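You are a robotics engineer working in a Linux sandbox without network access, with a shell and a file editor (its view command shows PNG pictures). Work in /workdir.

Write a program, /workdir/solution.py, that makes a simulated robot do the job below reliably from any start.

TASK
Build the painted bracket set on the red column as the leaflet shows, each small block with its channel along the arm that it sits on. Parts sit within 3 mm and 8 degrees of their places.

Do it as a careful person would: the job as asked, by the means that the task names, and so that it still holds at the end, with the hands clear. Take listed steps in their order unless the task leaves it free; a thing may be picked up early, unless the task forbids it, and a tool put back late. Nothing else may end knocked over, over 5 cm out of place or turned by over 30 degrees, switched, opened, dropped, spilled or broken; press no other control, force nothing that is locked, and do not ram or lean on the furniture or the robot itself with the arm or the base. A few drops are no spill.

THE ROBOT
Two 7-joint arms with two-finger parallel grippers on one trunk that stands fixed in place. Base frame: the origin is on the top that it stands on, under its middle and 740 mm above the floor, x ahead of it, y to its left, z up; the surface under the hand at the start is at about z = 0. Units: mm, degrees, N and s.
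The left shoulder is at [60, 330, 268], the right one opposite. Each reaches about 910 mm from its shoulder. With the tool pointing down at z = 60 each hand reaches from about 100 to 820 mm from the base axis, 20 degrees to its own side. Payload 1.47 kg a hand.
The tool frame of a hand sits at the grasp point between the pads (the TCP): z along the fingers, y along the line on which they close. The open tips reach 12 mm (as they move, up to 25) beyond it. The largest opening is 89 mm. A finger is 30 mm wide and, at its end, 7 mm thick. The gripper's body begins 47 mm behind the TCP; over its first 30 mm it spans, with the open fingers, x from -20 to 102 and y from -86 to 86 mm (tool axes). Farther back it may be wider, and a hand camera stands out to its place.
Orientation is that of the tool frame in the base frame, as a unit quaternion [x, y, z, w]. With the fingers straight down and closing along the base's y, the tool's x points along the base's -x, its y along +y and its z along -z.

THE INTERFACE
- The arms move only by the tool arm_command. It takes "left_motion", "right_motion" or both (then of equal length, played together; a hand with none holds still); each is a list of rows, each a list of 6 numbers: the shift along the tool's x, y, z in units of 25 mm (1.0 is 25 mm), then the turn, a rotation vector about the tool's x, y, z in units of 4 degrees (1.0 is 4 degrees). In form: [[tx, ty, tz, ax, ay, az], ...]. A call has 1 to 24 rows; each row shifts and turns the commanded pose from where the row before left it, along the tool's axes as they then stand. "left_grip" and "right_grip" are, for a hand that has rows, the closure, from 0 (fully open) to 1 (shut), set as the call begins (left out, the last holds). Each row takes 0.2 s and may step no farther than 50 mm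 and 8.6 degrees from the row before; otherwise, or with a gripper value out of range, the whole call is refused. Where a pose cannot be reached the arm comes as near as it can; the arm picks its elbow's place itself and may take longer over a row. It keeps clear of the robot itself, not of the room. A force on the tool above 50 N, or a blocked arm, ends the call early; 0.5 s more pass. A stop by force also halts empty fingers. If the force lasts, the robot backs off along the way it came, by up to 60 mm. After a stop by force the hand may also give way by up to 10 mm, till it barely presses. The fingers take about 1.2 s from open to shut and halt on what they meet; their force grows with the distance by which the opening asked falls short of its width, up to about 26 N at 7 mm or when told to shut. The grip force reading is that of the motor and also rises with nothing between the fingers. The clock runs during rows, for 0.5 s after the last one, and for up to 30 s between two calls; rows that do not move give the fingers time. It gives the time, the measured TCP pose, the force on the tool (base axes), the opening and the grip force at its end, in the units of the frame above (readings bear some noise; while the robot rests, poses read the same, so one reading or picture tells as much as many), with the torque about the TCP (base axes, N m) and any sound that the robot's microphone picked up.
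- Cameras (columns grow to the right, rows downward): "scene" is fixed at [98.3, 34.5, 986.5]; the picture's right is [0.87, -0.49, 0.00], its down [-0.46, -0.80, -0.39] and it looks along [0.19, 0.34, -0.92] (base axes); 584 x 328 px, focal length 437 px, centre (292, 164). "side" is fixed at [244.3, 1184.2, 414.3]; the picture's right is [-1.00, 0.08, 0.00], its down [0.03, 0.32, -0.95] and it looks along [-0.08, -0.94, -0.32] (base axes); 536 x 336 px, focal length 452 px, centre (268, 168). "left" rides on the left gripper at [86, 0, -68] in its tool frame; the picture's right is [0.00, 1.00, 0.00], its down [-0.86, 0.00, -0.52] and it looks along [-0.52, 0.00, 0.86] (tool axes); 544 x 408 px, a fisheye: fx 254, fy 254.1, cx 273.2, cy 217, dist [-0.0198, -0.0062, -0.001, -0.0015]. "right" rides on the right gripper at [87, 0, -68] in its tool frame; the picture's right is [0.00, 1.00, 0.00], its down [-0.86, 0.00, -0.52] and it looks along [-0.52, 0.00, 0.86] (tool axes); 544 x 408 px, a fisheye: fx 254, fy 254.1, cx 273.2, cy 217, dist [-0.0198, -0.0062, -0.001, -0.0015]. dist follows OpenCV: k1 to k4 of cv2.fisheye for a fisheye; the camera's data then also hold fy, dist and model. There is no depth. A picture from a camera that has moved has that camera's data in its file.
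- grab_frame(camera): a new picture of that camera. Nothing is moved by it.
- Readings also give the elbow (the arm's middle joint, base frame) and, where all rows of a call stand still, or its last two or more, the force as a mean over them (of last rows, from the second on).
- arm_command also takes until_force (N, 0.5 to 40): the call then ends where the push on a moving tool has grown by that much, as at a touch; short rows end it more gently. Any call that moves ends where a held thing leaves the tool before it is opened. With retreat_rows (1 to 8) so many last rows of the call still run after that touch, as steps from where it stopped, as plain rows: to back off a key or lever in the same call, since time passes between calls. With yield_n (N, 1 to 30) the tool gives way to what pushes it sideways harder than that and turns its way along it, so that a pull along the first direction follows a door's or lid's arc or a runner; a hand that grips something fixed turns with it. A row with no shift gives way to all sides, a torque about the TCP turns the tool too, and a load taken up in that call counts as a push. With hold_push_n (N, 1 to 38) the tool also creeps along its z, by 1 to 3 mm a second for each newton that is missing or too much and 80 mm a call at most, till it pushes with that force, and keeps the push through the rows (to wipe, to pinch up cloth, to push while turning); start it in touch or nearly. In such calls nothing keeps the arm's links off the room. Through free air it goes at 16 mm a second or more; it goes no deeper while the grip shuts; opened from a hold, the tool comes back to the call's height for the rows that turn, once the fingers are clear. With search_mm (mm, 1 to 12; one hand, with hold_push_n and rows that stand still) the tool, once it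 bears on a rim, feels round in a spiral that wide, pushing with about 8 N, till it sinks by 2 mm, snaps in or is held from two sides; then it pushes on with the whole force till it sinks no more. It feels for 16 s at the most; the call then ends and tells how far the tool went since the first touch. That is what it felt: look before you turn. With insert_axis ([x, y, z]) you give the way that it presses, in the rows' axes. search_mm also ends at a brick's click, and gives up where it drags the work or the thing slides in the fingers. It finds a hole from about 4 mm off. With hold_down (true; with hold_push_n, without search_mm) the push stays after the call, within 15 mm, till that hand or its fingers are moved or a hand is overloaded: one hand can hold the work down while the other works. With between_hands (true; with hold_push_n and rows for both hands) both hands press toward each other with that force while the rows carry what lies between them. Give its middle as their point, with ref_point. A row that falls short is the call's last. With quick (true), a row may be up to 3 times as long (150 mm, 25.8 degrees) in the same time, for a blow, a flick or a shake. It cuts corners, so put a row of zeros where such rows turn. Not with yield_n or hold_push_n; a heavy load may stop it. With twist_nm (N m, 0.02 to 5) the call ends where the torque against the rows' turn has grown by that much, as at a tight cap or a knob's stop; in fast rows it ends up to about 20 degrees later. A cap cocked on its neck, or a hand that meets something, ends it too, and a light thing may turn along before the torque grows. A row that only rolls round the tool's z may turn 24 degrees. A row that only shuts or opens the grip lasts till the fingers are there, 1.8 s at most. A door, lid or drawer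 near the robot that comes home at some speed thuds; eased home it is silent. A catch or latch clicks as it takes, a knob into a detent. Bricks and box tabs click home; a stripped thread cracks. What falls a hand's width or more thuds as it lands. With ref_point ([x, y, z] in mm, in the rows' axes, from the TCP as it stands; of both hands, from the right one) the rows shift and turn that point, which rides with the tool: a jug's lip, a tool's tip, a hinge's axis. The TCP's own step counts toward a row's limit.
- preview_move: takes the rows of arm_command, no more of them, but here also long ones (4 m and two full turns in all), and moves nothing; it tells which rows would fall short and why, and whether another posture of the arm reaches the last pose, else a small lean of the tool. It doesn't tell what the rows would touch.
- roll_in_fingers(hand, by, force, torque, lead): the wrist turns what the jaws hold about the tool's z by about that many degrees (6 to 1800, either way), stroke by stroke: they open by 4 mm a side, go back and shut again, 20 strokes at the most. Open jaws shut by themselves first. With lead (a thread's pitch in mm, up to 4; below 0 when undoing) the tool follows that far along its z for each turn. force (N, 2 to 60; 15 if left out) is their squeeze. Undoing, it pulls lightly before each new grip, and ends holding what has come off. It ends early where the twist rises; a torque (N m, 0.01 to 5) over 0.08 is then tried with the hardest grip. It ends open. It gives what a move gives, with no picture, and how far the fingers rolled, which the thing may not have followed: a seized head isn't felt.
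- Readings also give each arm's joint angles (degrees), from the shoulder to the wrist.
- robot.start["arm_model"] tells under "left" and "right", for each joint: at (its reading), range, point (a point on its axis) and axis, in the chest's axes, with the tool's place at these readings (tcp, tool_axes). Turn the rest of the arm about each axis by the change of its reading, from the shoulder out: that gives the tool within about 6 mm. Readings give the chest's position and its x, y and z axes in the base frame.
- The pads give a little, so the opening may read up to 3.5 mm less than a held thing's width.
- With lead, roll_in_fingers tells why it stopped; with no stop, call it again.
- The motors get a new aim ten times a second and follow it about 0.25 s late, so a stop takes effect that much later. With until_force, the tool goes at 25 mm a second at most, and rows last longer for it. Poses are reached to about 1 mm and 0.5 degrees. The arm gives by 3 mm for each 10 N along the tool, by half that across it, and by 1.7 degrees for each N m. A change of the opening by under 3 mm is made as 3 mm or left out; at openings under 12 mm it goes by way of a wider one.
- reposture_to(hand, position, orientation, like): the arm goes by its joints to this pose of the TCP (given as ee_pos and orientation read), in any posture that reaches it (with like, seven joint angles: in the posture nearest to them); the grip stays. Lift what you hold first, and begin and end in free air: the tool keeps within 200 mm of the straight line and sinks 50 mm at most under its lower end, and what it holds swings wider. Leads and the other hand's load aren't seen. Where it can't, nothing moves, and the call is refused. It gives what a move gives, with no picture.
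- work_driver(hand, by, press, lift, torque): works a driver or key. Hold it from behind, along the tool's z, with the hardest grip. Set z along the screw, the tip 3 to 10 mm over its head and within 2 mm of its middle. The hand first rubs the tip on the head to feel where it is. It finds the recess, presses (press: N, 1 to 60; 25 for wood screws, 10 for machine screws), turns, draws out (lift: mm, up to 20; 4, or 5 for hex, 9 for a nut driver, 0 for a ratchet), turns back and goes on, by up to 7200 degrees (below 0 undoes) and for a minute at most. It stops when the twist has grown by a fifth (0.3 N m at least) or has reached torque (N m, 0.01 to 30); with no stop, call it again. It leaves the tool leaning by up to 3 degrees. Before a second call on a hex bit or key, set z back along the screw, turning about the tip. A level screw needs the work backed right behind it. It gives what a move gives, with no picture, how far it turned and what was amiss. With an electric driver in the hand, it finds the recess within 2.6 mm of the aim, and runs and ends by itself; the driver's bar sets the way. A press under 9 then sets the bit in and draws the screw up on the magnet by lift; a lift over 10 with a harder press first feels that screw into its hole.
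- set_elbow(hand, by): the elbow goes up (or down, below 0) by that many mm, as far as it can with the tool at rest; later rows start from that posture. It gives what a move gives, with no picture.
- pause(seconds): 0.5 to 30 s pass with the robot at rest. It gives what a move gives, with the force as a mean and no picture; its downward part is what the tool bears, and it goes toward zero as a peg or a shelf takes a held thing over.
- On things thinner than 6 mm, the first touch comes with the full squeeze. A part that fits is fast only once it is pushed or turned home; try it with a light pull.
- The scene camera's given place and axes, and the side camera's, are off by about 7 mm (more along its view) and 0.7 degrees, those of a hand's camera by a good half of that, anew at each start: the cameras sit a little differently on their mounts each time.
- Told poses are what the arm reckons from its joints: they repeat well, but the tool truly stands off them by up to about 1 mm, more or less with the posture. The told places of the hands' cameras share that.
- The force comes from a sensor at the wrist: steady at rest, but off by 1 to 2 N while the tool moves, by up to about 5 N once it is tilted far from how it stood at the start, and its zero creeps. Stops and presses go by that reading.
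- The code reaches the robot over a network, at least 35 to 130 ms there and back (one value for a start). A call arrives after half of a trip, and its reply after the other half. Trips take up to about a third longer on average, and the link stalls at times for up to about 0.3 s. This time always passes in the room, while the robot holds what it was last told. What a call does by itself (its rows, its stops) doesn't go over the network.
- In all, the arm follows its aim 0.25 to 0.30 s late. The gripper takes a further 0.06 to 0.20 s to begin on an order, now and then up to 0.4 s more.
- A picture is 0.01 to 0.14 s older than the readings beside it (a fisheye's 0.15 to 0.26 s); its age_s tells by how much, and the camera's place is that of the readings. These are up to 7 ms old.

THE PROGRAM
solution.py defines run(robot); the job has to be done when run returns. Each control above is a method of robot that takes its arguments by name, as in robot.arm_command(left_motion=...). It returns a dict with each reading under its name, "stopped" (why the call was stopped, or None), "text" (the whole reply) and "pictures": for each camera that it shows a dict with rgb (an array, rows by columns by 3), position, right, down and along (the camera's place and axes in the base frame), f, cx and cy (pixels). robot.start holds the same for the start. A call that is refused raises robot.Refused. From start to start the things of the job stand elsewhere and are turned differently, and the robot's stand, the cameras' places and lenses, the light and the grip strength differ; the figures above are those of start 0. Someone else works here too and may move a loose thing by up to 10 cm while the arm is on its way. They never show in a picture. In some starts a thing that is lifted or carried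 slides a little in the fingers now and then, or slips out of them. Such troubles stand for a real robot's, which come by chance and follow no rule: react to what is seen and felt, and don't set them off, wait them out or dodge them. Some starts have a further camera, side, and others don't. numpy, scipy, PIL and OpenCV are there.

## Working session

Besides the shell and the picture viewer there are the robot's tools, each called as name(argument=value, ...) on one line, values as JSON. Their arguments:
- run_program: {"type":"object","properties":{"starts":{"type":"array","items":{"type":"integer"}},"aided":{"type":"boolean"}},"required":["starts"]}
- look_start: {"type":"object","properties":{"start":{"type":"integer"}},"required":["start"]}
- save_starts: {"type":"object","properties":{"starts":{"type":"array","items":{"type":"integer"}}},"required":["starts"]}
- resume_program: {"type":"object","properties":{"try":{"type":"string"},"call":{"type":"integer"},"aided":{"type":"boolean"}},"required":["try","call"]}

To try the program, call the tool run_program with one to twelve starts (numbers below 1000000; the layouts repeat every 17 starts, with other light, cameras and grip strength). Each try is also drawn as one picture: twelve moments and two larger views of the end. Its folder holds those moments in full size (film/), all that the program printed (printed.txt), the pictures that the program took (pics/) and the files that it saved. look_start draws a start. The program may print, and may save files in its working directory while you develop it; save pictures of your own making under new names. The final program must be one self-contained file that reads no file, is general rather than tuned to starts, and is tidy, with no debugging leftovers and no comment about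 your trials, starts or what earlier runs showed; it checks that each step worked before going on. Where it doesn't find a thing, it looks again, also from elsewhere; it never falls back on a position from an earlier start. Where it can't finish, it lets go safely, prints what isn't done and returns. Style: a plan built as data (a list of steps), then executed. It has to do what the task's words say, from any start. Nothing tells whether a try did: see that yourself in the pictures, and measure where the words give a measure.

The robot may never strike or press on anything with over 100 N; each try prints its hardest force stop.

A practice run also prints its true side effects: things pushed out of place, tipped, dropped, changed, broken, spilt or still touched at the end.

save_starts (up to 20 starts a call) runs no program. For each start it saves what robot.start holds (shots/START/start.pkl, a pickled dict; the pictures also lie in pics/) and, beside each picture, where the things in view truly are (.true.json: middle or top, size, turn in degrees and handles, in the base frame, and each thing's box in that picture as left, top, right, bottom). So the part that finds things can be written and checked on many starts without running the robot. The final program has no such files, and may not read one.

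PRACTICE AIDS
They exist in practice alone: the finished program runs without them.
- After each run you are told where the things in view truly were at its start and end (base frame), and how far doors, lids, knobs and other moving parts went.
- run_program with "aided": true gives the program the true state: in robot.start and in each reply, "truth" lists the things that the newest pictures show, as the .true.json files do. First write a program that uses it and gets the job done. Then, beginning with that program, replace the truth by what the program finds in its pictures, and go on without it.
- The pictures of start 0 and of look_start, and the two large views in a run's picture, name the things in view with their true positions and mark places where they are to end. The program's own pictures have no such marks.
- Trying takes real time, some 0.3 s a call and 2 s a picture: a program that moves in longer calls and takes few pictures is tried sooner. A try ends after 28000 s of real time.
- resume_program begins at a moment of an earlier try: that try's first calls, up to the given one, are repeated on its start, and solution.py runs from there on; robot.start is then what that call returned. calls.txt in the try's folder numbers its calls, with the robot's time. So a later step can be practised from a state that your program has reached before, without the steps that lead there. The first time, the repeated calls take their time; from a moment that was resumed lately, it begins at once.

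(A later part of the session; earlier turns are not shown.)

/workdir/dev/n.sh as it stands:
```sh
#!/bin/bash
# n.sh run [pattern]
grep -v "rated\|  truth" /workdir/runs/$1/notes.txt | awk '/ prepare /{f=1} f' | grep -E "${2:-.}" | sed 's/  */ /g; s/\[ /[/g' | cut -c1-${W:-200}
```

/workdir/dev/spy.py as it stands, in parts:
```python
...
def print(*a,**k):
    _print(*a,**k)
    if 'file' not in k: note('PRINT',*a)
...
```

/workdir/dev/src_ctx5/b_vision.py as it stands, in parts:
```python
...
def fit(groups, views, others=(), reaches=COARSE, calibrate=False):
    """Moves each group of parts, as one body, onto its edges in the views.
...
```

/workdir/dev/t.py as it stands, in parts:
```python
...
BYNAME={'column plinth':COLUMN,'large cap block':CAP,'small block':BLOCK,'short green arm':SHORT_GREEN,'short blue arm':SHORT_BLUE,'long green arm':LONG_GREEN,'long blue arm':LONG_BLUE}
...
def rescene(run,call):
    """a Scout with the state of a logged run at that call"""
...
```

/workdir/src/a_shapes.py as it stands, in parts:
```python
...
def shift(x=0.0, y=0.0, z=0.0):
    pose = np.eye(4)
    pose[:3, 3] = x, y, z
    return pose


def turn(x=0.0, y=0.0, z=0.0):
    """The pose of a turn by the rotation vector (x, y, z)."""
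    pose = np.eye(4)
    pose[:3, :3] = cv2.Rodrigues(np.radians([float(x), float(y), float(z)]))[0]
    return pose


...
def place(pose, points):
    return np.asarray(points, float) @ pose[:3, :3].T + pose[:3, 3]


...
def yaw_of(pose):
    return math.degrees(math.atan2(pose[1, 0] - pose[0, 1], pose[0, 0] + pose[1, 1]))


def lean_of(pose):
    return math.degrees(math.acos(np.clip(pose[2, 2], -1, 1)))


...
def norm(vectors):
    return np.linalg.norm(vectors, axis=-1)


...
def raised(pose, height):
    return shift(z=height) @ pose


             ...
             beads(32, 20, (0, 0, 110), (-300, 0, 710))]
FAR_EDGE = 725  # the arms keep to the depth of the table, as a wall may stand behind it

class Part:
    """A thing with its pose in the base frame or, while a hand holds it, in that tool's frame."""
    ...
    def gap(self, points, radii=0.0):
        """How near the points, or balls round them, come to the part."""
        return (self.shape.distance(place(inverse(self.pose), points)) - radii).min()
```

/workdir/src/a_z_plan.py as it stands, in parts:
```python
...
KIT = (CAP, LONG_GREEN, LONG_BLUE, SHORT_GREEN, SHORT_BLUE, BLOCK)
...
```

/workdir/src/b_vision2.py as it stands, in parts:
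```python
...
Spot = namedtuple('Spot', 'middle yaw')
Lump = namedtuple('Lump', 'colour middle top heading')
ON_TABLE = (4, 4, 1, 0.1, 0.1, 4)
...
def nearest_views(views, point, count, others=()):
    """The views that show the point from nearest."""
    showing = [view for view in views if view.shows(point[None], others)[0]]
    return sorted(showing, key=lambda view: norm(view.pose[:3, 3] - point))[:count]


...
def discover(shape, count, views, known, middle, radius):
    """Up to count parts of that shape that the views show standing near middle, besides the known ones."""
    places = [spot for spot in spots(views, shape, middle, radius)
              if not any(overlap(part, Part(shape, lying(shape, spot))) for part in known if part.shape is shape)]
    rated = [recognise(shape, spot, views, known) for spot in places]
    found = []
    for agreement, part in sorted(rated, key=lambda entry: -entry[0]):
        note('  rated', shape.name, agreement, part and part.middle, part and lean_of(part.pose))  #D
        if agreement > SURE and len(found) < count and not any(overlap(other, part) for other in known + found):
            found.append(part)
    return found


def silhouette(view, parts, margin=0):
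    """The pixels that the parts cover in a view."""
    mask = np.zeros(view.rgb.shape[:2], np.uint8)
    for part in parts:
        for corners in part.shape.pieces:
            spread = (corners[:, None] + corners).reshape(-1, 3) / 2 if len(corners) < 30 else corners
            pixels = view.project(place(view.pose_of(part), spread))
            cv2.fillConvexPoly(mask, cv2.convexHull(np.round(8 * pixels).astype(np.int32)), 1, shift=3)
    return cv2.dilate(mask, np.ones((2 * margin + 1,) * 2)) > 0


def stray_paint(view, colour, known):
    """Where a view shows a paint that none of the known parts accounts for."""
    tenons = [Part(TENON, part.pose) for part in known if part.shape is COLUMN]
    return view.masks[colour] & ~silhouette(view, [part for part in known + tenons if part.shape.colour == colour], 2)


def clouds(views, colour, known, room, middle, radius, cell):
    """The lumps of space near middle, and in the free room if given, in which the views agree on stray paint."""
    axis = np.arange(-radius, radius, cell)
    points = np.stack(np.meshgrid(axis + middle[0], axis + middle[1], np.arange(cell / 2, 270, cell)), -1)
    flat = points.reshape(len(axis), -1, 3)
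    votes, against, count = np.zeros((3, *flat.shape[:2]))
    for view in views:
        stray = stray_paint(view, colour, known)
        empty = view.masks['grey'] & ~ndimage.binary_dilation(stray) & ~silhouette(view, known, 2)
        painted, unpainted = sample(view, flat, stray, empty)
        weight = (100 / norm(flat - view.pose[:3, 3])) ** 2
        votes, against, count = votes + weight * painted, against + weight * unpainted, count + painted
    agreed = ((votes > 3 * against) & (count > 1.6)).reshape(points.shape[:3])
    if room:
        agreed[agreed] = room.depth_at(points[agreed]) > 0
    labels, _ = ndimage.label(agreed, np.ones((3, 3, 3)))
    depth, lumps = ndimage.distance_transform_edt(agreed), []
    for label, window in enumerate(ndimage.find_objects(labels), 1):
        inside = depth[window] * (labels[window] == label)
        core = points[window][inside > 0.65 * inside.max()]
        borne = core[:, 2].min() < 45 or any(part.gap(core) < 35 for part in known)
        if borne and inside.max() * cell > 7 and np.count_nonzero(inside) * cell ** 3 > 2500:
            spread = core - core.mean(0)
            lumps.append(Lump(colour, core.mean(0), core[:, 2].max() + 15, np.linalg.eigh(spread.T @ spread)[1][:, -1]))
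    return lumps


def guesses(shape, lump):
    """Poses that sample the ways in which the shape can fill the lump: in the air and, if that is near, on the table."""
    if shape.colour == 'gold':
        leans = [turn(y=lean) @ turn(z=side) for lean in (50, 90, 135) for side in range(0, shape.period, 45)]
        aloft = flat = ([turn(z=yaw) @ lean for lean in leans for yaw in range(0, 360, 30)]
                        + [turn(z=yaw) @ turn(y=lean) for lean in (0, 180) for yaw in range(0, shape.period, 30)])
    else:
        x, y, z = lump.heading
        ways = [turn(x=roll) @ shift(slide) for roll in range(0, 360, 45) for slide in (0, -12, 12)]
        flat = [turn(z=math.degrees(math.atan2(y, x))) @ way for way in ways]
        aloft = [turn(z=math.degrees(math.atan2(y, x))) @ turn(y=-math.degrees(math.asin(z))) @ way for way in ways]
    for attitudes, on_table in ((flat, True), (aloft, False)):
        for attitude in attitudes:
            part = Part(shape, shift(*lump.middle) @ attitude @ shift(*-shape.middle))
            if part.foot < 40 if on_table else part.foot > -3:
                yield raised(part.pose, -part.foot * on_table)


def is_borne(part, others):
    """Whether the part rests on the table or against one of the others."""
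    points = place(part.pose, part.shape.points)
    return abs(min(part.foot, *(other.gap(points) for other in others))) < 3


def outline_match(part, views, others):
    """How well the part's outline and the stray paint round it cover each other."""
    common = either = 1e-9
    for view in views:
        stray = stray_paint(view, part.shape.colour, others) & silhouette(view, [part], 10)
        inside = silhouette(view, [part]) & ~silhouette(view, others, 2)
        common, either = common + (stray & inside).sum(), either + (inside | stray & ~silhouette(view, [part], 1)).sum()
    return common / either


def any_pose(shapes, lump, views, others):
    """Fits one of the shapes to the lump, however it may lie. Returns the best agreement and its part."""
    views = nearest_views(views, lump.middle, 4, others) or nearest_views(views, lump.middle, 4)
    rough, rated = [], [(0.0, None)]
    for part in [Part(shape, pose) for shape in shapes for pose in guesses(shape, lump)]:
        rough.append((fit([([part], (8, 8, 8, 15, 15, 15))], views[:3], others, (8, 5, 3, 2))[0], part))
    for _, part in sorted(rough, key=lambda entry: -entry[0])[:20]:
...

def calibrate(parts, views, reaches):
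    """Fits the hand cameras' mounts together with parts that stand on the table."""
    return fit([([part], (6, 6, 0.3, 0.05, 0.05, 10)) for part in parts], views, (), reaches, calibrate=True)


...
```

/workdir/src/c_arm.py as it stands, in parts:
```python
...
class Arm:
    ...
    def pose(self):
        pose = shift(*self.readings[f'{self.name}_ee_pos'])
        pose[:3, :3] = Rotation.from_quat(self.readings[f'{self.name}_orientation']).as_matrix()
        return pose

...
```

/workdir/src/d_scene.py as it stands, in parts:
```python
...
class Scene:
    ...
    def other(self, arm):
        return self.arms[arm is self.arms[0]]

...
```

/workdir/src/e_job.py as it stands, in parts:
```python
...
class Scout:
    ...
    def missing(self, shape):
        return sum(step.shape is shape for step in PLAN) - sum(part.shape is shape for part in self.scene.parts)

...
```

run_program(starts=[3,9], aided=true)

```text
start 3: the program ran to its end; ended at 2190 s after 1460 calls; force stops 0; side effects: none; picture: runs/023_start3/film.png
truly, at the start (base frame, mm): column plinth middle [408.0, -78.0, 69.0], turned -168.0 degrees; large cap block middle [254.0, 19.0, 18.0], turned 57.0 degrees; short green arm middle [164.0, 179.0, 17.0], turned 106.0 degrees; short blue arm middle [418.0, 179.0, 17.0], turned 73.0 degrees; small block middle [155.0, 69.0, 11.0], turned -111.0 degrees; small block middle [304.0, -340.0, 11.0], turned -169.0 degrees; small block middle [262.0, -82.0, 11.0], turned 110.0 degrees; small block middle [245.0, -173.0, 11.0], turned -59.0 degrees; long green arm middle [271.0, 210.0, 23.0], turned 74.0 degrees; long blue arm middle [353.0, 203.0, 23.0], turned -89.0 degrees; small block middle [203.0, -73.0, 11.0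], turned 39.0 degrees; small block middle [339.0, -247.0, 11.0], turned 64.0 degrees; small block middle [107.0, -11.0, 11.0], turned 145.0 degrees; small block middle [444.0, -235.0, 11.0], turned 19.0 degrees; leaflet middle [612.0, 1.0, 133.0], turned -90.0 degrees; marble slab middle [338.0, -485.0, 89.0], turned -90.0 degrees
truly, at the end (base frame, mm): column plinth middle [408.0, -78.0, 69.0], turned -168.0 degrees; large cap block middle [153.0, -3.0, 27.0], turned 29.0 degrees; short green arm middle [280.0, 163.0, 9.0], turned 67.0 degrees; short blue arm middle [424.0, 190.0, 9.0], turned 152.0 degrees; small block middle [154.0, 76.0, 11.0], turned -100.0 degrees; small block middle [304.0, -340.0, 11.0], turned -169.0 degrees; small block middle [261.0, -309.0, 11.0], turned -111.0 degrees; small block middle [513.0, -296.0, 11.0], turned -46.0 degrees; long green arm middle [269.0, 211.0, 23.0], turned 70.0 degrees; long blue arm middle [380.0, 105.0, 18.0], turned -84.0 degrees; small block middle [203.0, -73.0, 11.0], turned 39.0 degrees; small block middle [343.0, -267.0, 11.0], turned -10.0 degrees; small block middle [101.0, -12.0, 11.0], turned 143.0 degrees; small block middle [444.0, -235.0, 11.0], turned 19.0 degrees; carved bracket middle [244.0, -545.0, 46.0], turned -180.0 degrees; carved bracket middle [244.0, -505.0, 46.0], turned -180.0 degrees
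calls 1461 pictures 204 cpu 462

start 9: the program ran to its end; ended at 2978 s after 2005 calls; force stops 0; side effects: none; picture: runs/023_start9/film.png
truly, at the start (base frame, mm): column plinth middle [317.0, -26.0, 69.0], turned -90.0 degrees; large cap block middle [452.0, -105.0, 18.0], turned -4.0 degrees; short green arm middle [212.0, 180.0, 17.0], turned -82.0 degrees; short blue arm middle [451.0, 81.0, 17.0], turned 69.0 degrees; small block middle [421.0, -25.0, 11.0], turned 149.0 degrees; small block middle [571.0, -242.0, 11.0], turned -132.0 degrees; small block middle [198.0, -181.0, 11.0], turned 53.0 degrees; small block middle [159.0, -62.0, 11.0], turned 120.0 degrees; long green arm middle [301.0, 197.0, 23.0], turned -87.0 degrees; long blue arm middle [361.0, 176.0, 23.0], turned -98.0 degrees; small block middle [500.0, -250.0, 11.0], turned 66.0 degrees; small block middle [422.0, -234.0, 11.0], turned -135.0 degrees; small block middle [343.0, -194.0, 11.0], turned 45.0 degrees; small block middle [266.0, -329.0, 11.0], turned 145.0 degrees; leaflet middle [606.0, 32.0, 133.0], turned -90.0 degrees; marble slab middle [338.0, -485.0, 89.0], turned -90.0 degrees
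truly, at the end (base frame, mm): column plinth middle [327.0, -92.0, 69.0], turned -90.0 degrees; large cap block middle [412.0, 246.0, 18.0], turned -3.0 degrees; short green arm middle [260.0, 99.0, 17.0], turned -90.0 degrees; short blue arm middle [451.0, 81.0, 17.0], turned 69.0 degrees; small block middle [384.0, 101.0, 11.0], turned -90.0 degrees; small block middle [571.0, -242.0, 11.0], turned -132.0 degrees; small block middle [198.0, -181.0, 11.0], turned 53.0 degrees; small block middle [123.0, -110.0, 11.0], turned -45.0 degrees; long green arm middle [299.0, 196.0, 23.0], turned -99.0 degrees; long blue arm middle [185.0, 50.0, 23.0], turned -90.0 degrees; small block middle [500.0, -250.0, 11.0], turned 66.0 degrees; small block middle [422.0, -234.0, 11.0], turned -135.0 degrees; small block middle [343.0, -194.0, 11.0], turned 45.0 degrees; small block middle [266.0, -329.0, 11.0], turned 145.0 degrees; carved bracket middle [244.0, -545.0, 46.0], turned -180.0 degrees; carved bracket middle [244.0, -505.0, 46.0], turned -180.0 degrees
exp setback the right arm refused: it found no way there; nothing moved
calls 2006 pictures 271 cpu 381
```

```bash
cd /workdir; W=200 dev/n.sh 023_start9 | grep -v "confirm\|\] column\|prepare" | head -100
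```

```text
[231 t357] gripped 17.90 [0.3 0.21 0.48 -0.06 0.16 -0.11]
[239 t374] text arm_command [heard: thud]
[239 t374] #### DROP short green arm 147.90 [203. 108.4 189.9]
[242 t379] untwist right [452.95 70.03 213.97 35. -0. 154.97]
[298 t461] lump green [156.48 90.57 8.84] 41.00 0.56 [short green arm [169.58 94.2 14.54] 0.01 -1.71 True]
[298 t461] true near short green arm [174.00 93.00 9.00] -161.00 90
[398 t594] lump green [161.35 92.19 9.11] 37.00 0.84 [short green arm [173.47 92.66 9.36] 89.48 0.15 False]
[398 t594] true near short green arm [174.00 93.00 9.00] -161.00 90
[398 t594] ===== rescue short green arm right 15.00 [173.47 92.66 9.36] 89.48 90.00 [455.04 72.64 29.14 0.52 0.1 -53.2 ]
[411 t615] gripped 26.00 [-0.35 0.34 -0.16 0.06 0.07 0.04]
[413 t618] meeting 0.50 [305.92 130.26 161.13] [507.36 64.78 173.37 43.22 -0. 85.22] [363.81 -36.08 171.77 -47.55 -15.28 177.36]
[416 t621] REFUSED reposture_to it found no way there; nothing moved
[416 t621] PRINT exp setback the right arm refused: it found no way there; nothing moved
[481 t706] lump green [220.06 130.45 9.63] 37.00 0.57 [short green arm [218.1 129.38 10. ] 89.53 0.84 False]
[481 t706] true near short green arm [218.00 126.00 9.00] 90.00 90
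[581 t841] lump green [220.36 130.38 9.62] 37.00 0.59 [short green arm [218.1 128.89 10.14] 89.79 0.52 False]
[581 t841] true near short green arm [218.00 126.00 9.00] 90.00 90
[683 t990] lump green [220.02 130.13 9.34] 37.00 0.54 [short green arm [218.05 129.4 9.77] 89.77 0.23 False]
[683 t990] true near short green arm [218.00 126.00 9.00] 90.00 90
[683 t990] UNKNOWN short green arm [218.00 126.00 9.00] 90.00 90 [0.00 18.00]
[683 t990] #### STATE [short green arm] []
[702 t1027] gripped 30.00 [-0.16 -0.06 0.23 0.2 -0.03 0.19]
[710 t1038] text arm_command [left hand out of reach, approached as far as the arm can: row 2 (row 2: the arm would meet the other arm; short by 8.0 mm and 7.0 degrees) heard: thud]
[710 t1038] #### DROP small block 164.73 [141.7 -89.2 192.2]
[713 t1043] text arm_command [left hand out of reach, approached as far as the arm can: row 1 (row 1: the arm would meet the other arm; short by 8.0 mm and 0.0 degrees)]
[773 t1123] lump gold [278.34 -380.64 83.75] 126.00 0.10 [small block [278.9 -385.94 84.09] 3.73 72.63 False]
[773 t1123] lump gold [36.62 -178.55 14.6 ] 53.00 0.90 [small block [34.25 -180.06 11.38] 178.79 0.46 False]
[791 t1163] lump green [220.24 127.53 9.48] 37.00 0.81 [short green arm [218.09 125.77 9.61] 89.95 0.43 False]
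[791 t1163] ===== rescue small block left 19.60 [34.25 -180.06 11.38] 178.79 105.00 [507.47 -91.51 28.42 -1.13 30.56 105.71]
[810 t1200] gripped 30.00 [0.63 -0.76 1.89 -0.25 0.06 0.09]
[857 t1265] lump gold [124.14 -111.08 11.66] 41.00 0.99 [small block [123.95 -110.64 10.74] 0.01 0.24 True]
[857 t1265] true near small block [123.00 -110.00 11.00] -45.00 0
[857 t1265] ===== rescue short green arm right 15.00 [219.1 124.33 9.77] 90.43 90.00 [459.07 69.31 29.7 0.43 0.12 20.99]
[876 t1304] gripped 26.00 [-0.23 -1.04 0.8 -0.09 0.11 0.02]
[878 t1306] meeting 0.53 [300. 131.84 161.13] [495.02 64.27 173.37 -43.22 0. -64.27] [344.07 -32.87 171.77 47.55 15.28 24.15]
[895 t1330] gripped 17.90 [0.02 -0.28 -0.54 0.11 -0.13 -0.04]
[935 t1388] #### STATE [] []
[953 t1417] gripped 17.90 [-0.14 0.14 -0.23 0.07 -0.1 0.08]
[958 t1424] text arm_command [heard: thud]
[958 t1424] #### DROP long blue arm 116.50 [355.2 169.8 163.8]
[1025 t1511] lump blue [357.64 210.43 9.84] 49.00 0.44 [long blue arm [356.02 209.23 10.93] 85.19 -0.45 False]
[1025 t1511] true near long blue arm [352.00 166.00 9.00] -95.00 90
[1125 t1654] lump blue [356.63 192.24 11.74] 53.00 0.49 [long blue arm [354.24 190.47 10.19] 85.18 -0.87 False]
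[1125 t1654] true near long blue arm [352.00 166.00 9.00] -95.00 90
[1143 t1681] lump green [300.51 201.78 19.8 ] 61.00 0.68 [long green arm [298.42 189.8 22.44] 0.01 -0.06 True]
[1143 t1681] true near long green arm [299.00 196.00 23.00] -99.00 0
[1242 t1822] lump blue [355.25 185.48 12.09] 53.00 0.53 [long blue arm [352.65 172.28 10.38] 90.65 0.48 False]
[1242 t1822] true near long blue arm [352.00 166.00 9.00] -95.00 90
[1242 t1822] UNKNOWN long blue arm [352.00 166.00 9.00] -95.00 90 [0.00 18.00]
[1242 t1822] #### STATE [long blue arm] []
[1255 t1844] gripped 30.00 [-0.23 -0.81 0.11 0.24 -0.21 0.2 ]
[1263 t1856] text arm_command [heard: thud]
[1263 t1856] #### DROP small block 153.39 [322.7 45.2 181.6]
[1331 t1948] lump blue [355.25 192.27 10.07] 41.00 0.51 [long blue arm [353.38 179.83 10.13] 90.70 0.79 False]
[1331 t1948] true near long blue arm [352.00 166.00 9.00] -95.00 90
[1349 t1977] lump gold [484.36 16.82 14.55] 49.00 0.91 [small block [483.8 17.17 15.56] 63.32 1.04 False]
[1349 t1977] true near small block [483.00 17.00 15.00] -21.00 63
[1349 t1977] lump blue [-111.79 335.45 44.44] 126.00 0.04 [long blue arm [-111.79 335.45 22.5 ] 0.00 0.00 True]
[1349 t1977] true near long green arm [299.00 196.00 23.00] -99.00 0
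[1367 t2015] lump blue [-192.53 294.45 17.56] 66.00 0.05 [long blue arm [-184.17 287.91 22.63] 0.00 0.13 True]
[1367 t2015] true near short green arm [260.00 99.00 17.00] -90.00 0
[1446 t2119] untwist right [400. 50. 340. 0. -0. -100.]
[1448 t2130] untwist right [400. 50. 380. 0. -0. -90.]
[1450 t2132] untwist right [400. 50. 380. 0. -0. -90.]
[1452 t2135] lump blue [-147.15 60.13 99.93] 210.00 0.03 [long blue arm [-137.28 55.68 105.67] 52.73 56.26 False]
[1452 t2135] true near small block [123.00 -110.00 11.00] -45.00 0
[1475 t2172] lump blue [355.52 195.97 10.32] 45.00 0.53 [long blue arm [353.84 184.82 9.7 ] 90.62 0.50 False]
[1475 t2172] true near long blue arm [352.00 166.00 9.00] -95.00 90
[1563 t2300] text arm_command [right hand out of reach, approached as far as the arm can: row 3 (row 3: the arm would meet the robot's body; short by 12.0 mm and 0.0 degrees)]
[1569 t2307] lump blue [20.43 4.98 77.6 ] 132.00 0.09 [long blue arm [11.19 4.3 68.34] 58.48 2.63 False]
[1569 t2307] true near small block [123.00 -110.00 11.00] -45.00 0
[1593 t2344] lump blue [356.02 184.67 12.52] 49.00 0.58 [long blue arm [352.71 171.28 10.25] 90.47 1.07 False]
[1593 t2344] true near long blue arm [352.00 166.00 9.00] -95.00 90
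[1593 t2344] UNKNOWN long blue arm [352.00 166.00 9.00] -95.00 90 [0.00 18.00]
[1593 t2344] ===== rescue small block right 17.40 [484.1 16.16 15.52] 63.83 30.00 [547.25 39.25 36.67 0.52 -11.17 30.32]
[1611 t2380] gripped 30.00 [0.81 0.23 0.27 0.08 0.03 0.15]
[1663 t2457] lump gold [383.33 101.5 13.37] 45.00 0.94 [small block [384.41 100.52 10.52] 0.02 0.01 True]
[1663 t2457] true near small block [384.00 101.00 11.00] -90.00 0
[1681 t2488] lump blue [354.8 189.02 9.86] 45.00 0.54 [long blue arm [353.12 177.07 10.09] 90.41 0.56 False]
[1681 t2488] true near long blue arm [352.00 166.00 9.00] -95.00 90
[1781 t2627] lump blue [355.36 181.11 12.58] 53.00 0.89 [long blue arm [352.19 165.89 9.26] 90.23 0.01 False]
[1781 t2627] true near long blue arm [352.00 166.00 9.00] -95.00 90
[1781 t2627] ===== rescue long blue arm left 15.00 [352.19 165.89 9.26] 90.23 90.00 [319.26 -19.86 29. 0.23 -0.1 -75.13]
[1794 t2651] gripped 26.00 [-0.05 -0.25 -0.05 0.13 -0.03 0.18]
[1796 t2654] meeting 0.96 [308.7 104.93 164.26] [347.52 -32.77 181.52 -39.32 -0. -117.23] [432.34 63.31 176.54 -53.15 -24.97 -50.3 ]
[1814 t2678] gripped 17.90 [-0.13 -0.54 0.93 -0.19 -0.28 -0.07]
[1847 t2726] #### STATE [] []
[1860 t2750] gripped 56.00 [-0.11 0.04 -0.53 0.03 -0.05 -0.07]
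[1868 t2766] text arm_command [heard: thud]
[1868 t2766] #### DROP cap block 147.29 [335.8 220.2 181.8]
[1940 t2866] lump gold [425.17 188.02 17.6 ] 61.00 0.90 [cap block [424.79 187.52 18.84] 179.44 0.97 False]
[1940 t2866] ===== rescue cap block left 17.70 [424.79 187.52 18.84] 179.44 105.00 [385.44 -20.5 26.15 -0.27 30.5 138.53]
[1953 t2892] gripped 56.00 [0.66 0.04 1.16 0.01 0.01 -0.02]
[2000 t2958] lump gold [412.79 246.22 17.86] 61.00 0.99 [cap block [412.35 246.27 17.8 ] 0.01 0.30 True]
[2000 t2958] true near large cap block [412.00 246.00 18.00] -3.00 0
[2000 t2958] #### STATE [] []
```

```bash
cd /workdir; W=200 dev/n.sh 023_start3 | grep -v "confirm\|\] column\|prepare" | head -100
```

```text
[148 t208] gripped 18.00 [0.36 0.51 0.09 -0.1 -0.03 -0.02]
[156 t220] text arm_command [heard: thud]
[156 t220] #### DROP short green arm 173.53 [342.6 154.9 217.8]
[229 t320] lump green [284.38 165.4 12.89] 53.00 0.85 [short green arm [281. 162.78 9.32] 89.06 -0.01 False]
[229 t320] true near short green arm [280.00 163.00 9.00] 67.00 90
[229 t320] #### STATE [] [short green arm]
[242 t342] gripped 30.00 [0.18 -0.55 -0.14 -0.09 0.02 -0.11]
[250 t372] text arm_command [heard: thud]
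[250 t372] #### DROP small block 113.90 [316.5 -120.3 141.8]
[313 t456] lump gold [294.21 -374.01 98.12] 162.00 0.03 [small block [296.1 -370.49 100.63] 94.41 79.01 False]
[313 t456] true near small block [304.00 -340.00 11.00] -169.00 0
[331 t486] lump gold [344.57 -267.41 11.02] 37.00 0.93 [small block [344.04 -267.51 10.88] 0.01 0.37 True]
[331 t486] true near small block [343.00 -267.00 11.00] -10.00 0
[349 t514] lump gold [386.17 -297.67 9.48] 37.00 0.84 [small block [386.61 -296.73 11.21] 178.88 0.41 False]
[349 t514] true near small block [385.00 -296.00 11.00] -3.00 180
[349 t514] ===== rescue small block right 18.90 [386.61 -296.73 11.21] 178.88 105.00 [339.94 5.53 28.61 -0.02 28.88 -8.81]
[362 t537] gripped 30.00 [0.53 0.1 1.08 -0.12 -0.25 0.06]
[409 t617] lump gold [260.34 -303.92 12.97] 45.00 0.96 [small block [261.36 -304.55 11.12] 0.01 0.62 True]
[409 t617] true near small block [260.00 -303.00 11.00] -90.00 0
[409 t617] #### STATE [] [short green arm]
[426 t652] gripped 18.00 [-0.58 -0.08 -0. -0.01 0.07 -0.03]
[434 t662] text arm_command [heard: thud]
[434 t662] #### DROP long blue arm 196.99 [403.9 121.6 245.3]
[501 t747] lump blue [394.71 148.9 17.91] 69.00 0.33 [short blue arm [394.26 148.92 15.85] 0.00 -0.40 True]
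[501 t747] true near long blue arm [380.00 105.00 18.00] -84.00 84
[601 t885] lump blue [392.59 153.31 17.63] 69.00 0.35 [short blue arm [391.35 142.22 16.17] 0.00 -0.08 True]
[601 t885] true near short blue arm [424.00 190.00 9.00] 152.00 90
[696 t1018] lump blue [402.43 -29.87 109.6 ] 138.00 0.18 [short blue arm [401.54 -23.36 98.94] 56.95 43.99 False]
[696 t1018] true near column plinth [408.00 -78.00 69.00] -168.00 0
[719 t1054] lump blue [389.28 153.52 17.24] 69.00 0.42 [short blue arm [388.56 153.83 15.45] 0.01 -0.81 True]
[719 t1054] true near long blue arm [380.00 105.00 18.00] -84.00 84
[719 t1054] UNKNOWN short blue arm [424.00 190.00 9.00] 152.00 90 [0.00 18.00]
[719 t1054] UNKNOWN long blue arm [380.00 105.00 18.00] -84.00 84 [-3.00 39.00]
[719 t1054] #### STATE [long blue arm short blue arm] [short green arm]
[732 t1078] gripped 30.00 [0.2 -0.12 -0.04 0.14 -0.11 0.17]
[740 t1120] text arm_command [heard: thud]
[740 t1120] #### DROP small block 187.49 [230.5 -213.4 215.9]
[803 t1202] lump gold [514.87 -297.23 9.68] 37.00 0.96 [small block [515.01 -297.18 11.21] 0.01 0.71 True]
[803 t1202] true near small block [513.00 -296.00 11.00] -46.00 0
[825 t1239] lump blue [394.16 151.39 18.47] 69.00 0.34 [short blue arm [390.66 137.57 16.53] 0.00 0.28 True]
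[825 t1239] true near long blue arm [380.00 105.00 18.00] -84.00 84
[925 t1378] lump blue [392.53 155. 18.26] 69.00 0.38 [short blue arm [391.26 154.3 16.28] 0.01 0.02 True]
[925 t1378] true near short blue arm [424.00 190.00 9.00] 152.00 90
[1020 t1511] lump blue [396.9 -17.37 5.62] 30.00 0.00 None
[1020 t1511] true near column plinth [408.00 -78.00 69.00] -168.00 0
[1043 t1546] lump blue [391.28 155.98 18.59] 69.00 0.39 [short blue arm [389.03 154.61 16.29] 0.00 0.04 True]
[1043 t1546] true near short blue arm [424.00 190.00 9.00] 152.00 90
[1043 t1546] UNKNOWN short blue arm [424.00 190.00 9.00] 152.00 90 [0.00 18.00]
[1043 t1546] UNKNOWN long blue arm [380.00 105.00 18.00] -84.00 84 [-3.00 39.00]
[1043 t1546] #### STATE [long blue arm short blue arm] [short green arm]
[1056 t1571] gripped 56.00 [0.34 -0.11 0.27 0.01 -0.07 0.05]
[1064 t1580] text arm_command [heard: thud]
[1064 t1580] #### DROP cap block 217.96 [242.5 16.5 249.9]
[1133 t1677] lump gold [151.35 1.09 19.89] 57.00 0.51 [cap block [151.23 0.17 30.37] 84.90 1.90 False]
[1133 t1677] true near large cap block [153.00 -3.00 27.00] 29.00 63
[1151 t1708] lump blue [393.45 152.04 18.08] 69.00 0.36 [short blue arm [391.96 152.47 16.35] 0.00 0.09 True]
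[1151 t1708] true near long blue arm [380.00 105.00 18.00] -84.00 84
[1173 t1745] lump gold [251.89 -596.12 15.07] 54.00 0.14 [cap block [251.17 -594.97 41.66] 88.85 2.20 False]
[1173 t1745] true near small block [304.00 -340.00 11.00] -169.00 0
[1278 t1892] lump gold [150.47 0.51 20.4 ] 57.00 0.57 [cap block [150.62 0.53 30.19] 84.40 2.06 False]
[1278 t1892] true near large cap block [153.00 -3.00 27.00] 29.00 63
[1296 t1923] lump blue [393.52 153.5 18. ] 73.00 0.34 [short blue arm [391.76 142.07 16.15] 0.01 -0.11 True]
[1296 t1923] true near short blue arm [424.00 190.00 9.00] 152.00 90
[1396 t2072] lump gold [151.54 0.72 21.86] 61.00 0.56 [cap block [150.8 0.16 30.19] 84.05 2.00 False]
[1396 t2072] true near large cap block [153.00 -3.00 27.00] 29.00 63
[1414 t2104] lump blue [389.56 153.86 17.32] 69.00 0.40 [short blue arm [389.16 152.85 16.66] 0.01 0.40 True]
[1414 t2104] true near long blue arm [380.00 105.00 18.00] -84.00 84
[1437 t2143] lump blue [391.74 -17.14 6. ] 30.00 0.02 [short blue arm [398.52 -9.06 10.99] 87.62 0.84 False]
[1437 t2143] true near column plinth [408.00 -78.00 69.00] -168.00 0
[1455 t2170] lump gold [274.19 -484.64 32.36] 113.00 0.36 [cap block [269.2 -482.1 36.64] 143.48 1.02 False]
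[1455 t2170] true near small block [304.00 -340.00 11.00] -169.00 0
[1455 t2170] UNKNOWN large cap block [153.00 -3.00 27.00] 29.00 63 [-6.00 60.00]
[1455 t2170] UNKNOWN short blue arm [424.00 190.00 9.00] 152.00 90 [0.00 18.00]
[1455 t2170] UNKNOWN long blue arm [380.00 105.00 18.00] -84.00 84 [-3.00 39.00]
[1455 t2170] #### STATE [cap block long blue arm short blue arm] [short green arm]
```

View /workdir/runs/023_start3/film.png

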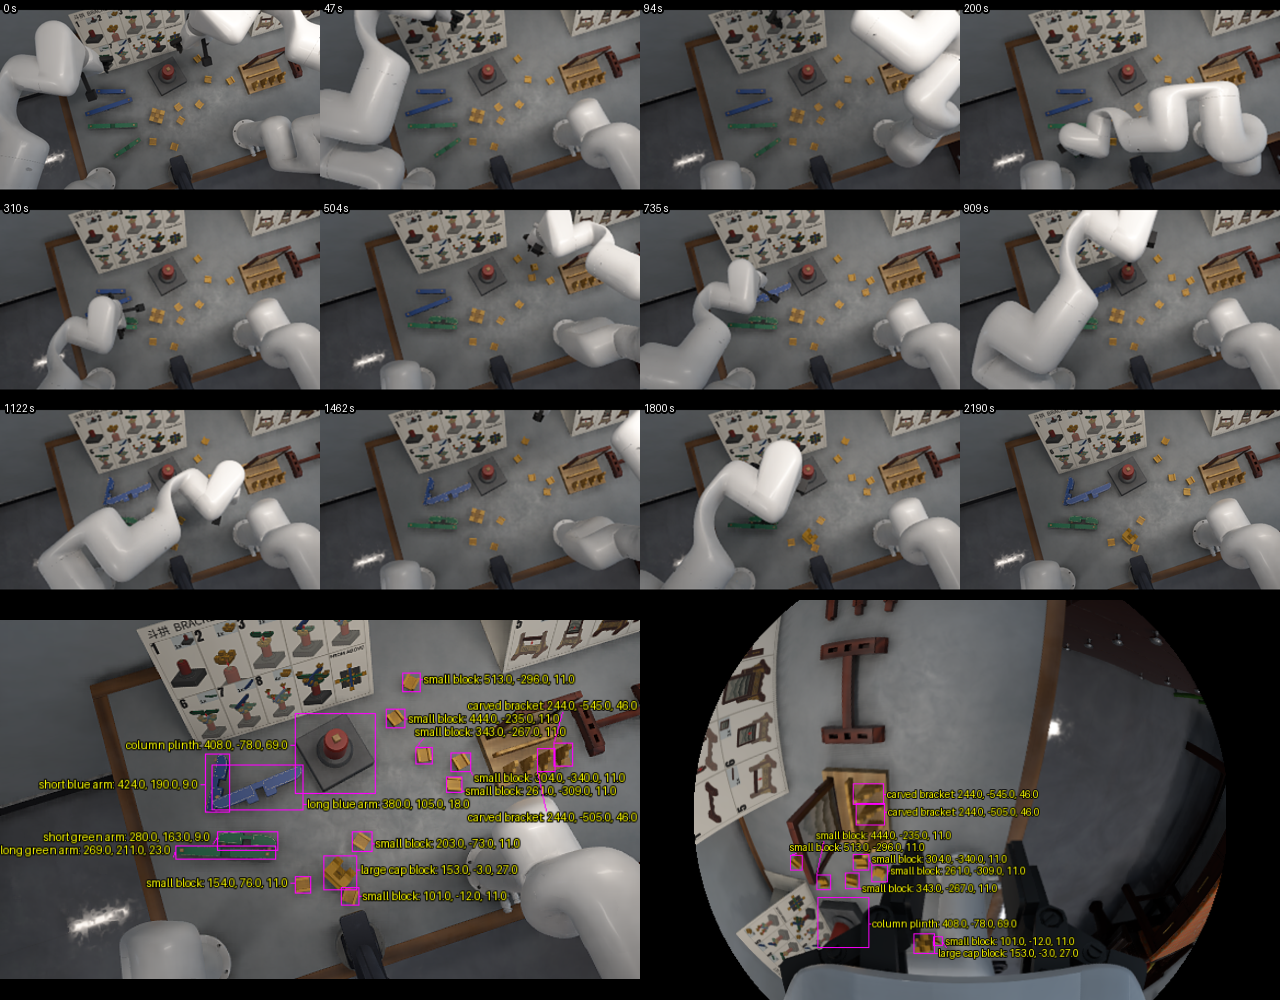

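```bash
cd /workdir
python3 - <<'EOF'
p='/workdir/src/b_vision2.py'; s=open(p).read()
s=s.replace("Lump = namedtuple('Lump', 'colour middle top heading')","Lump = namedtuple('Lump', 'colour middle top heading')")
a=s.index("    labels, _ = ndimage.label(agreed, np.ones((3, 3, 3)))"); b=s.index("def guesses(")
s=s[:a]+'''    labels, _ = ndimage.label(agreed, np.ones((3, 3, 3)))
    depth, lumps = ndimage.distance_transform_edt(agreed, sampling=cell), []
    for label, window in enumerate(ndimage.find_objects(labels), 1):
        inside = labels[window] == label
        cells, depths = points[window][inside], depth[window][inside]
        if depths.max() > 7 and len(cells) * cell ** 3 > 2500:
            lumps.append(lump_of(colour, cells, depths))
    return [lump for lump in lumps if lump.middle[0] > NEAR_EDGE
            and (lump.middle[2] < 60 or any(part.gap(lump.middle) < 50 for part in known))]


def lump_of(colour, cells, depths):
    """Sums up a cloud of cells by its thickest ball or, for an arm's colour, its thickest straight stretch."""
    core = cells[depths > 0.65 * depths.max()]
    samples = cells[np.argsort(-depths)[np.linspace(0, len(cells) // 2, 40).astype(int)]]
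    if colour == 'gold':
        offsets = [cells - sample for sample in samples]
    else:
        offsets = [np.cross(cells - a, (b - a) / norm(b - a)) for a, b in itertools.combinations(samples, 2) if any(a != b)]
    weights = max((depths ** 2 * (norm(offset) < 15) for offset in offsets), key=np.sum)
    middle = np.average(cells, 0, weights)
    heading = np.linalg.eigh((cells - middle).T * weights @ (cells - middle))[1][:, -1]
    return Lump(colour, middle, core[:, 2].max() + 15, heading)


'''+s[b:]
a=s.index("def guesses("); b=s.index("def calibrate(")
s=s[:a]+'''def guesses(shape, lump):
    """Poses that sample the ways in which the shape can fill the lump: in the air and, if that is near, on the table."""
    if shape.colour == 'gold':
        leans = [turn(y=lean) @ turn(z=side) for lean in (64, 90, 135) for side in range(0, shape.period, 90)]
        aloft = flat = ([turn(z=yaw) @ lean for lean in leans for yaw in range(0, 360, 20)]
                        + [turn(z=yaw) @ turn(y=lean) for lean in (0, 180) for yaw in range(0, shape.period, 20)])
    else:
        x, y, z = lump.heading
        ways = [turn(x=roll) @ shift(slide) for roll in range(0, 360, 45) for slide in (0, -20, 20)]
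        flat = [turn(z=math.degrees(math.atan2(y, x))) @ way for way in ways]
        aloft = [turn(z=math.degrees(math.atan2(y, x))) @ turn(y=-math.degrees(math.asin(z))) @ way for way in ways]
    for attitudes, on_table in ((flat, True), (aloft, False)):
        for attitude in attitudes:
            part = Part(shape, shift(*lump.middle) @ attitude @ shift(*-shape.middle))
            if part.foot < 40 if on_table else part.foot > -6:
                yield raised(part.pose, -part.foot * on_table)


class Match:
    """Rates and improves poses of a part by its edges, by its paint and by whether something bears it."""

    def __init__(self, colour, views, others):
        self.views, self.others = views, others
        self.masks = [(stray_paint(view, colour, others), ~silhouette(view, others, 2)) for view in views]

    def outline(self, part):
        """How well the part's outline and the stray paint round it cover each other."""
        common = either = 1e-9
        for view, (stray, unhidden) in zip(self.views, self.masks):
            shape = silhouette(view, [part])
            inside, around = shape & unhidden, stray & widened(shape, 10) & ~widened(shape, 1)
            common, either = common + (inside & stray).sum(), either + inside.sum() + around.sum()
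        return common / either

    def refined(self, shape, pose, doubt=(5, 5, 5, 10, 10, 10)):
        """The score and the part, fitted from that pose."""
        part = Part(shape, pose)
        agreement, = fit([([part], doubt)], self.views, self.others, (6, 4, 3, 2, 1.5))
        points = place(part.pose, shape.points)
        borne = abs(min(part.foot, *(other.gap(points) for other in self.others))) < 3
        return math.sqrt(agreement * self.outline(part)) - 0.15 * (not borne), part

    def variants(self, part):
        """Fits of the part from poses near its own: turned a little, or slid along itself if it is an arm."""
        shape = part.shape
        if shape.colour == 'gold':
            about = part.pose @ shift(*shape.middle)
            poses = [about @ turn(*axis * angle) @ shift(*-shape.middle) for axis in np.eye(3) for angle in (-40, -18, 18, 40)]
        else:
            slid = [Part(shape, part.pose @ shift(slide)) for slide in range(-80, 81, 5)]
            poses = [twin.pose for twin in sorted(slid, key=self.outline)[-4:]]
        return [self.refined(shape, pose) for pose in poses]


def ranked(entries):
    return sorted(entries, key=lambda entry: -entry[0])


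def any_pose(shapes, lump, views, others):
    """Fits one of the shapes to the lump, however it may lie. Returns the best score and its part."""
    views = nearest_views(views, lump.middle, 4, others) or nearest_views(views, lump.middle, 4)
    match, rated = Match(lump.colour, views, others), [(0.0, None)]
    for shape in shapes:
        parts = [Part(shape, pose) for pose in guesses(shape, lump)]
        rough = [(fit([([part], (8, 8, 8, 15, 15, 15))], views[:3], others, (12, 8, 5, 3, 2))[0], part) for part in parts]
        fine = [match.refined(shape, part.pose) for _, part in ranked(rough)[:20]]
        for count in (6, 2):
            fine += [entry for _, part in ranked(fine)[:count] for entry in match.variants(part)]
        rated += fine
    score, part = ranked(rated)[0]
    if part and lean_of(part.pose) < 15 and part.foot < 8:
        rival, upright = match.refined(part.shape, shift(*part.pose[:2, 3]) @ turn(z=yaw_of(part.pose)), ON_TABLE)
        if rival > score - 0.05:
            return rival, upright
    return score, part


'''+s[b:]
s=s.replace('''def silhouette(view, parts, margin=0):''','''def widened(mask, margin):
    return cv2.dilate(mask.astype(np.uint8), np.ones((2 * margin + 1,) * 2)) > 0


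def silhouette(view, parts, margin=0):''')
s=s.replace("    return cv2.dilate(mask, np.ones((2 * margin + 1,) * 2)) > 0\n","    return widened(mask, margin)\n")
s=s.replace("~ndimage.binary_dilation(stray)","~widened(stray, 1)")
s=s.replace("sorted(rated, key=lambda entry: -entry[0]):","ranked(rated):")
open(p,'w').write(s)
p='/workdir/src/a_shapes.py'; s=open(p).read()
s=s.replace("FAR_EDGE = 725  # the arms keep to the depth of the table, as a wall may stand behind it","NEAR_EDGE, FAR_EDGE = -50, 725  # the depth of the table; a wall may stand behind it")
open(p,'w').write(s)
EOF
cat > /tmp/f4.py <<'EOF'
exec(open('/workdir/dev/t.py').read())
import time,sys,re
def cases(run):
    out=[]
    for l in open(f'/workdir/runs/{run}/notes.txt'):
        m=re.match(r'\[(\d+) t\d+\] lump (\w+) \[([^\]]*)\] (\S+) (\S+)',l)
        if m: out.append((int(m[1]),m[2],np.array(m[3].split(),float),float(m[5])))
    return out
def test(run,pick):
    for call,colour,mid,old in cases(run):
        if call not in pick: continue
        B,S,V,C,N=rescene(run,call); views=[v for c,v in V.items() if call-110<=c<=call]
        last=max([n[0] for n in N if n[0]<call and str(n[1]).startswith(('####','===== res'))]+[0]); views=[v for v in views if v.call>last]
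        T=[t for v in views[-3:] for t in v.rd['truth'] if t['name'] in BYNAME and BYNAME[t['name']].colour==colour]
        known=[p for p in S.parts if not p.holder]; t0=time.time()
        for k in range(2):
            shapes=[s for s in KIT if s.colour==colour and B.missing(s)]
            if not shapes: break
            close=nearest_views(views,mid,6); L=[l for l in clouds(close,colour,known,S.room,mid,130,4.) if norm(l.middle-mid)<90]
            if not L: print(run,call,'gone'); break
            l=min(L,key=lambda k:norm(k.middle-mid)); a,p=any_pose(shapes,l,close,known); t=min([t for t in T if BYNAME[t['name']] is p.shape],key=lambda t:norm(t['centre']-p.middle))
            print(run,call,'old',old,'lump',l.middle,'->',round(a,2),p.shape.name,'err',p.middle-t['centre'],round(lean_of(p.pose)),t['tilt'],round(time.time()-t0),flush=True)
            if a<0.6: break
            S.loose.append(p); known.append(p)
if sys.argv[1]=='0':
    test('023_start9',(298,481,581,683,1025,1125,1143,1242,1331,1349,1475,1681,1940))
else:
    test('023_start3',(229,313,349,501,601,719,825,1133,1173,1278,1396,1455))
EOF
export OMP_NUM_THREADS=1; (python3 /tmp/f4.py 0 > /tmp/o0 2>&1 &  python3 /tmp/f4.py 1 > /tmp/o1 2>&1; wait); cat /tmp/o0 /tmp/o1
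```

```text
023_start9 298 old 0.56 lump [168.61  94.91  11.48] -> 0.85 short green arm err [-0.73 -0.21  0.7 ] 91 90 9
023_start9 481 old 0.57 lump [218.5  108.72  20.79] -> 0.17 short green arm err [ 19.48 -24.61   6.59] 141 90 8
023_start9 581 old 0.59 lump [220.47 128.91  10.98] -> 0.8 short green arm err [ 0.14 -0.09  1.08] 90 90 10
023_start9 683 old 0.54 lump [220.29 127.95  10.08] -> 0.84 short green arm err [ 0.16 -0.16  0.79] 90 90 9
023_start9 1025 old 0.44 lump [355.67 173.89  14.16] -> 0.87 long blue arm err [ 0.14 -0.02  0.96] 90 90 12
023_start9 1125 old 0.49 lump [355.74 173.02  11.87] -> 0.87 long blue arm err [ 0.23 -0.04  0.69] 90 90 12
023_start9 1143 old 0.68 lump [300.43 201.37  17.69] -> 0.89 long green arm err [ 0.43 -0.33 -0.73] 0 0 12
023_start9 1242 old 0.53 lump [355.21 172.59  12.08] -> 0.87 long blue arm err [-0.07 -0.09  0.79] 91 90 13
023_start9 1331 old 0.51 lump [354.42 176.9   12.98] -> 0.86 long blue arm err [ 0.18 -0.01  0.96] 90 90 12
023_start9 1349 old 0.91 lump [484.9   15.61  16.35] -> 0.89 small block err [0.66 0.15 0.76] 64 63 20
023_start9 1349 gone
023_start9 1475 old 0.53 lump [354.74 170.29  11.86] -> 0.87 long blue arm err [0.25 0.07 0.85] 90 90 13
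023_start9 1681 old 0.54 lump [355.44 171.38  12.61] -> 0.88 long blue arm err [ 0.04 -0.14  0.29] 90 90 12
Traceback (most recent call last):
  File "/tmp/f4.py", line 26, in <module>
    test('023_start9',(298,481,581,683,1025,1125,1143,1242,1331,1349,1475,1681,1940))
    ~~~~^^^^^^^^^^^^^^^^^^^^^^^^^^^^^^^^^^^^^^^^^^^^^^^^^^^^^^^^^^^^^^^^^^^^^^^^^^^^^
  File "/tmp/f4.py", line 21, in test
    l=min(L,key=lambda k:norm(k.middle-mid)); a,p=any_pose(shapes,l,close,known); t=min([t for t in T if BYNAME[t['name']] is p.shape],key=lambda t:norm(t['centre']-p.middle))
                                                                                    ~~~^^^^^^^^^^^^^^^^^^^^^^^^^^^^^^^^^^^^^^^^^^^^^^^^^^^^^^^^^^^^^^^^^^^^^^^^^^^^^^^^^^^^^^^^
ValueError: min() iterable argument is empty
023_start3 229 old 0.85 lump [283.73 163.24  13.75] -> 0.86 short green arm err [ 0.99 -0.23  0.31] 89 90 10
023_start3 313 gone
023_start3 349 old 0.84 lump [ 387.24 -296.72   10.11] -> 0.85 small block err [ 1.66 -0.62  0.37] 179 180 18
023_start3 501 old 0.33 lump [383.33 130.29  13.73] -> 0.62 long blue arm err [ 2.36 -0.51 -3.81] 85 84 23
023_start3 501 old 0.33 lump [438.95 180.24  11.96] -> 0.7 short blue arm err [ 0.24 -0.22  0.56] 91 90 32
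023_start3 601 old 0.35 lump [379.96 119.2   11.49] -> 0.57 long blue arm err [ 2.48 -0.66 -5.42] 96 84 21
023_start3 719 old 0.42 lump [381.89 124.52  14.59] -> 0.59 long blue arm err [ 1.76  0.03 -4.61] 86 84 22
023_start3 825 old 0.34 lump [381.81 126.01  19.02] -> 0.8 long blue arm err [-0.44 -0.52  0.62] 84 84 25
023_start3 825 old 0.34 lump [438.06 180.61  11.4 ] -> 0.87 short blue arm err [ 0.38 -0.06  0.4 ] 90 90 34
023_start3 1133 old 0.51 lump [149.42  -0.48  13.98] -> 0.93 cap block err [-0.16 -0.33 -0.01] 63 63 26
023_start3 1173 gone
023_start3 1278 old 0.57 lump [151.81  -0.02  21.64] -> 0.94 cap block err [-0.2  -0.25  0.23] 64 63 26
023_start3 1396 old 0.56 lump [146.25  -3.64  28.92] -> 0.93 cap block err [-0.18 -0.43  0.04] 64 63 27
023_start3 1455 gone
```

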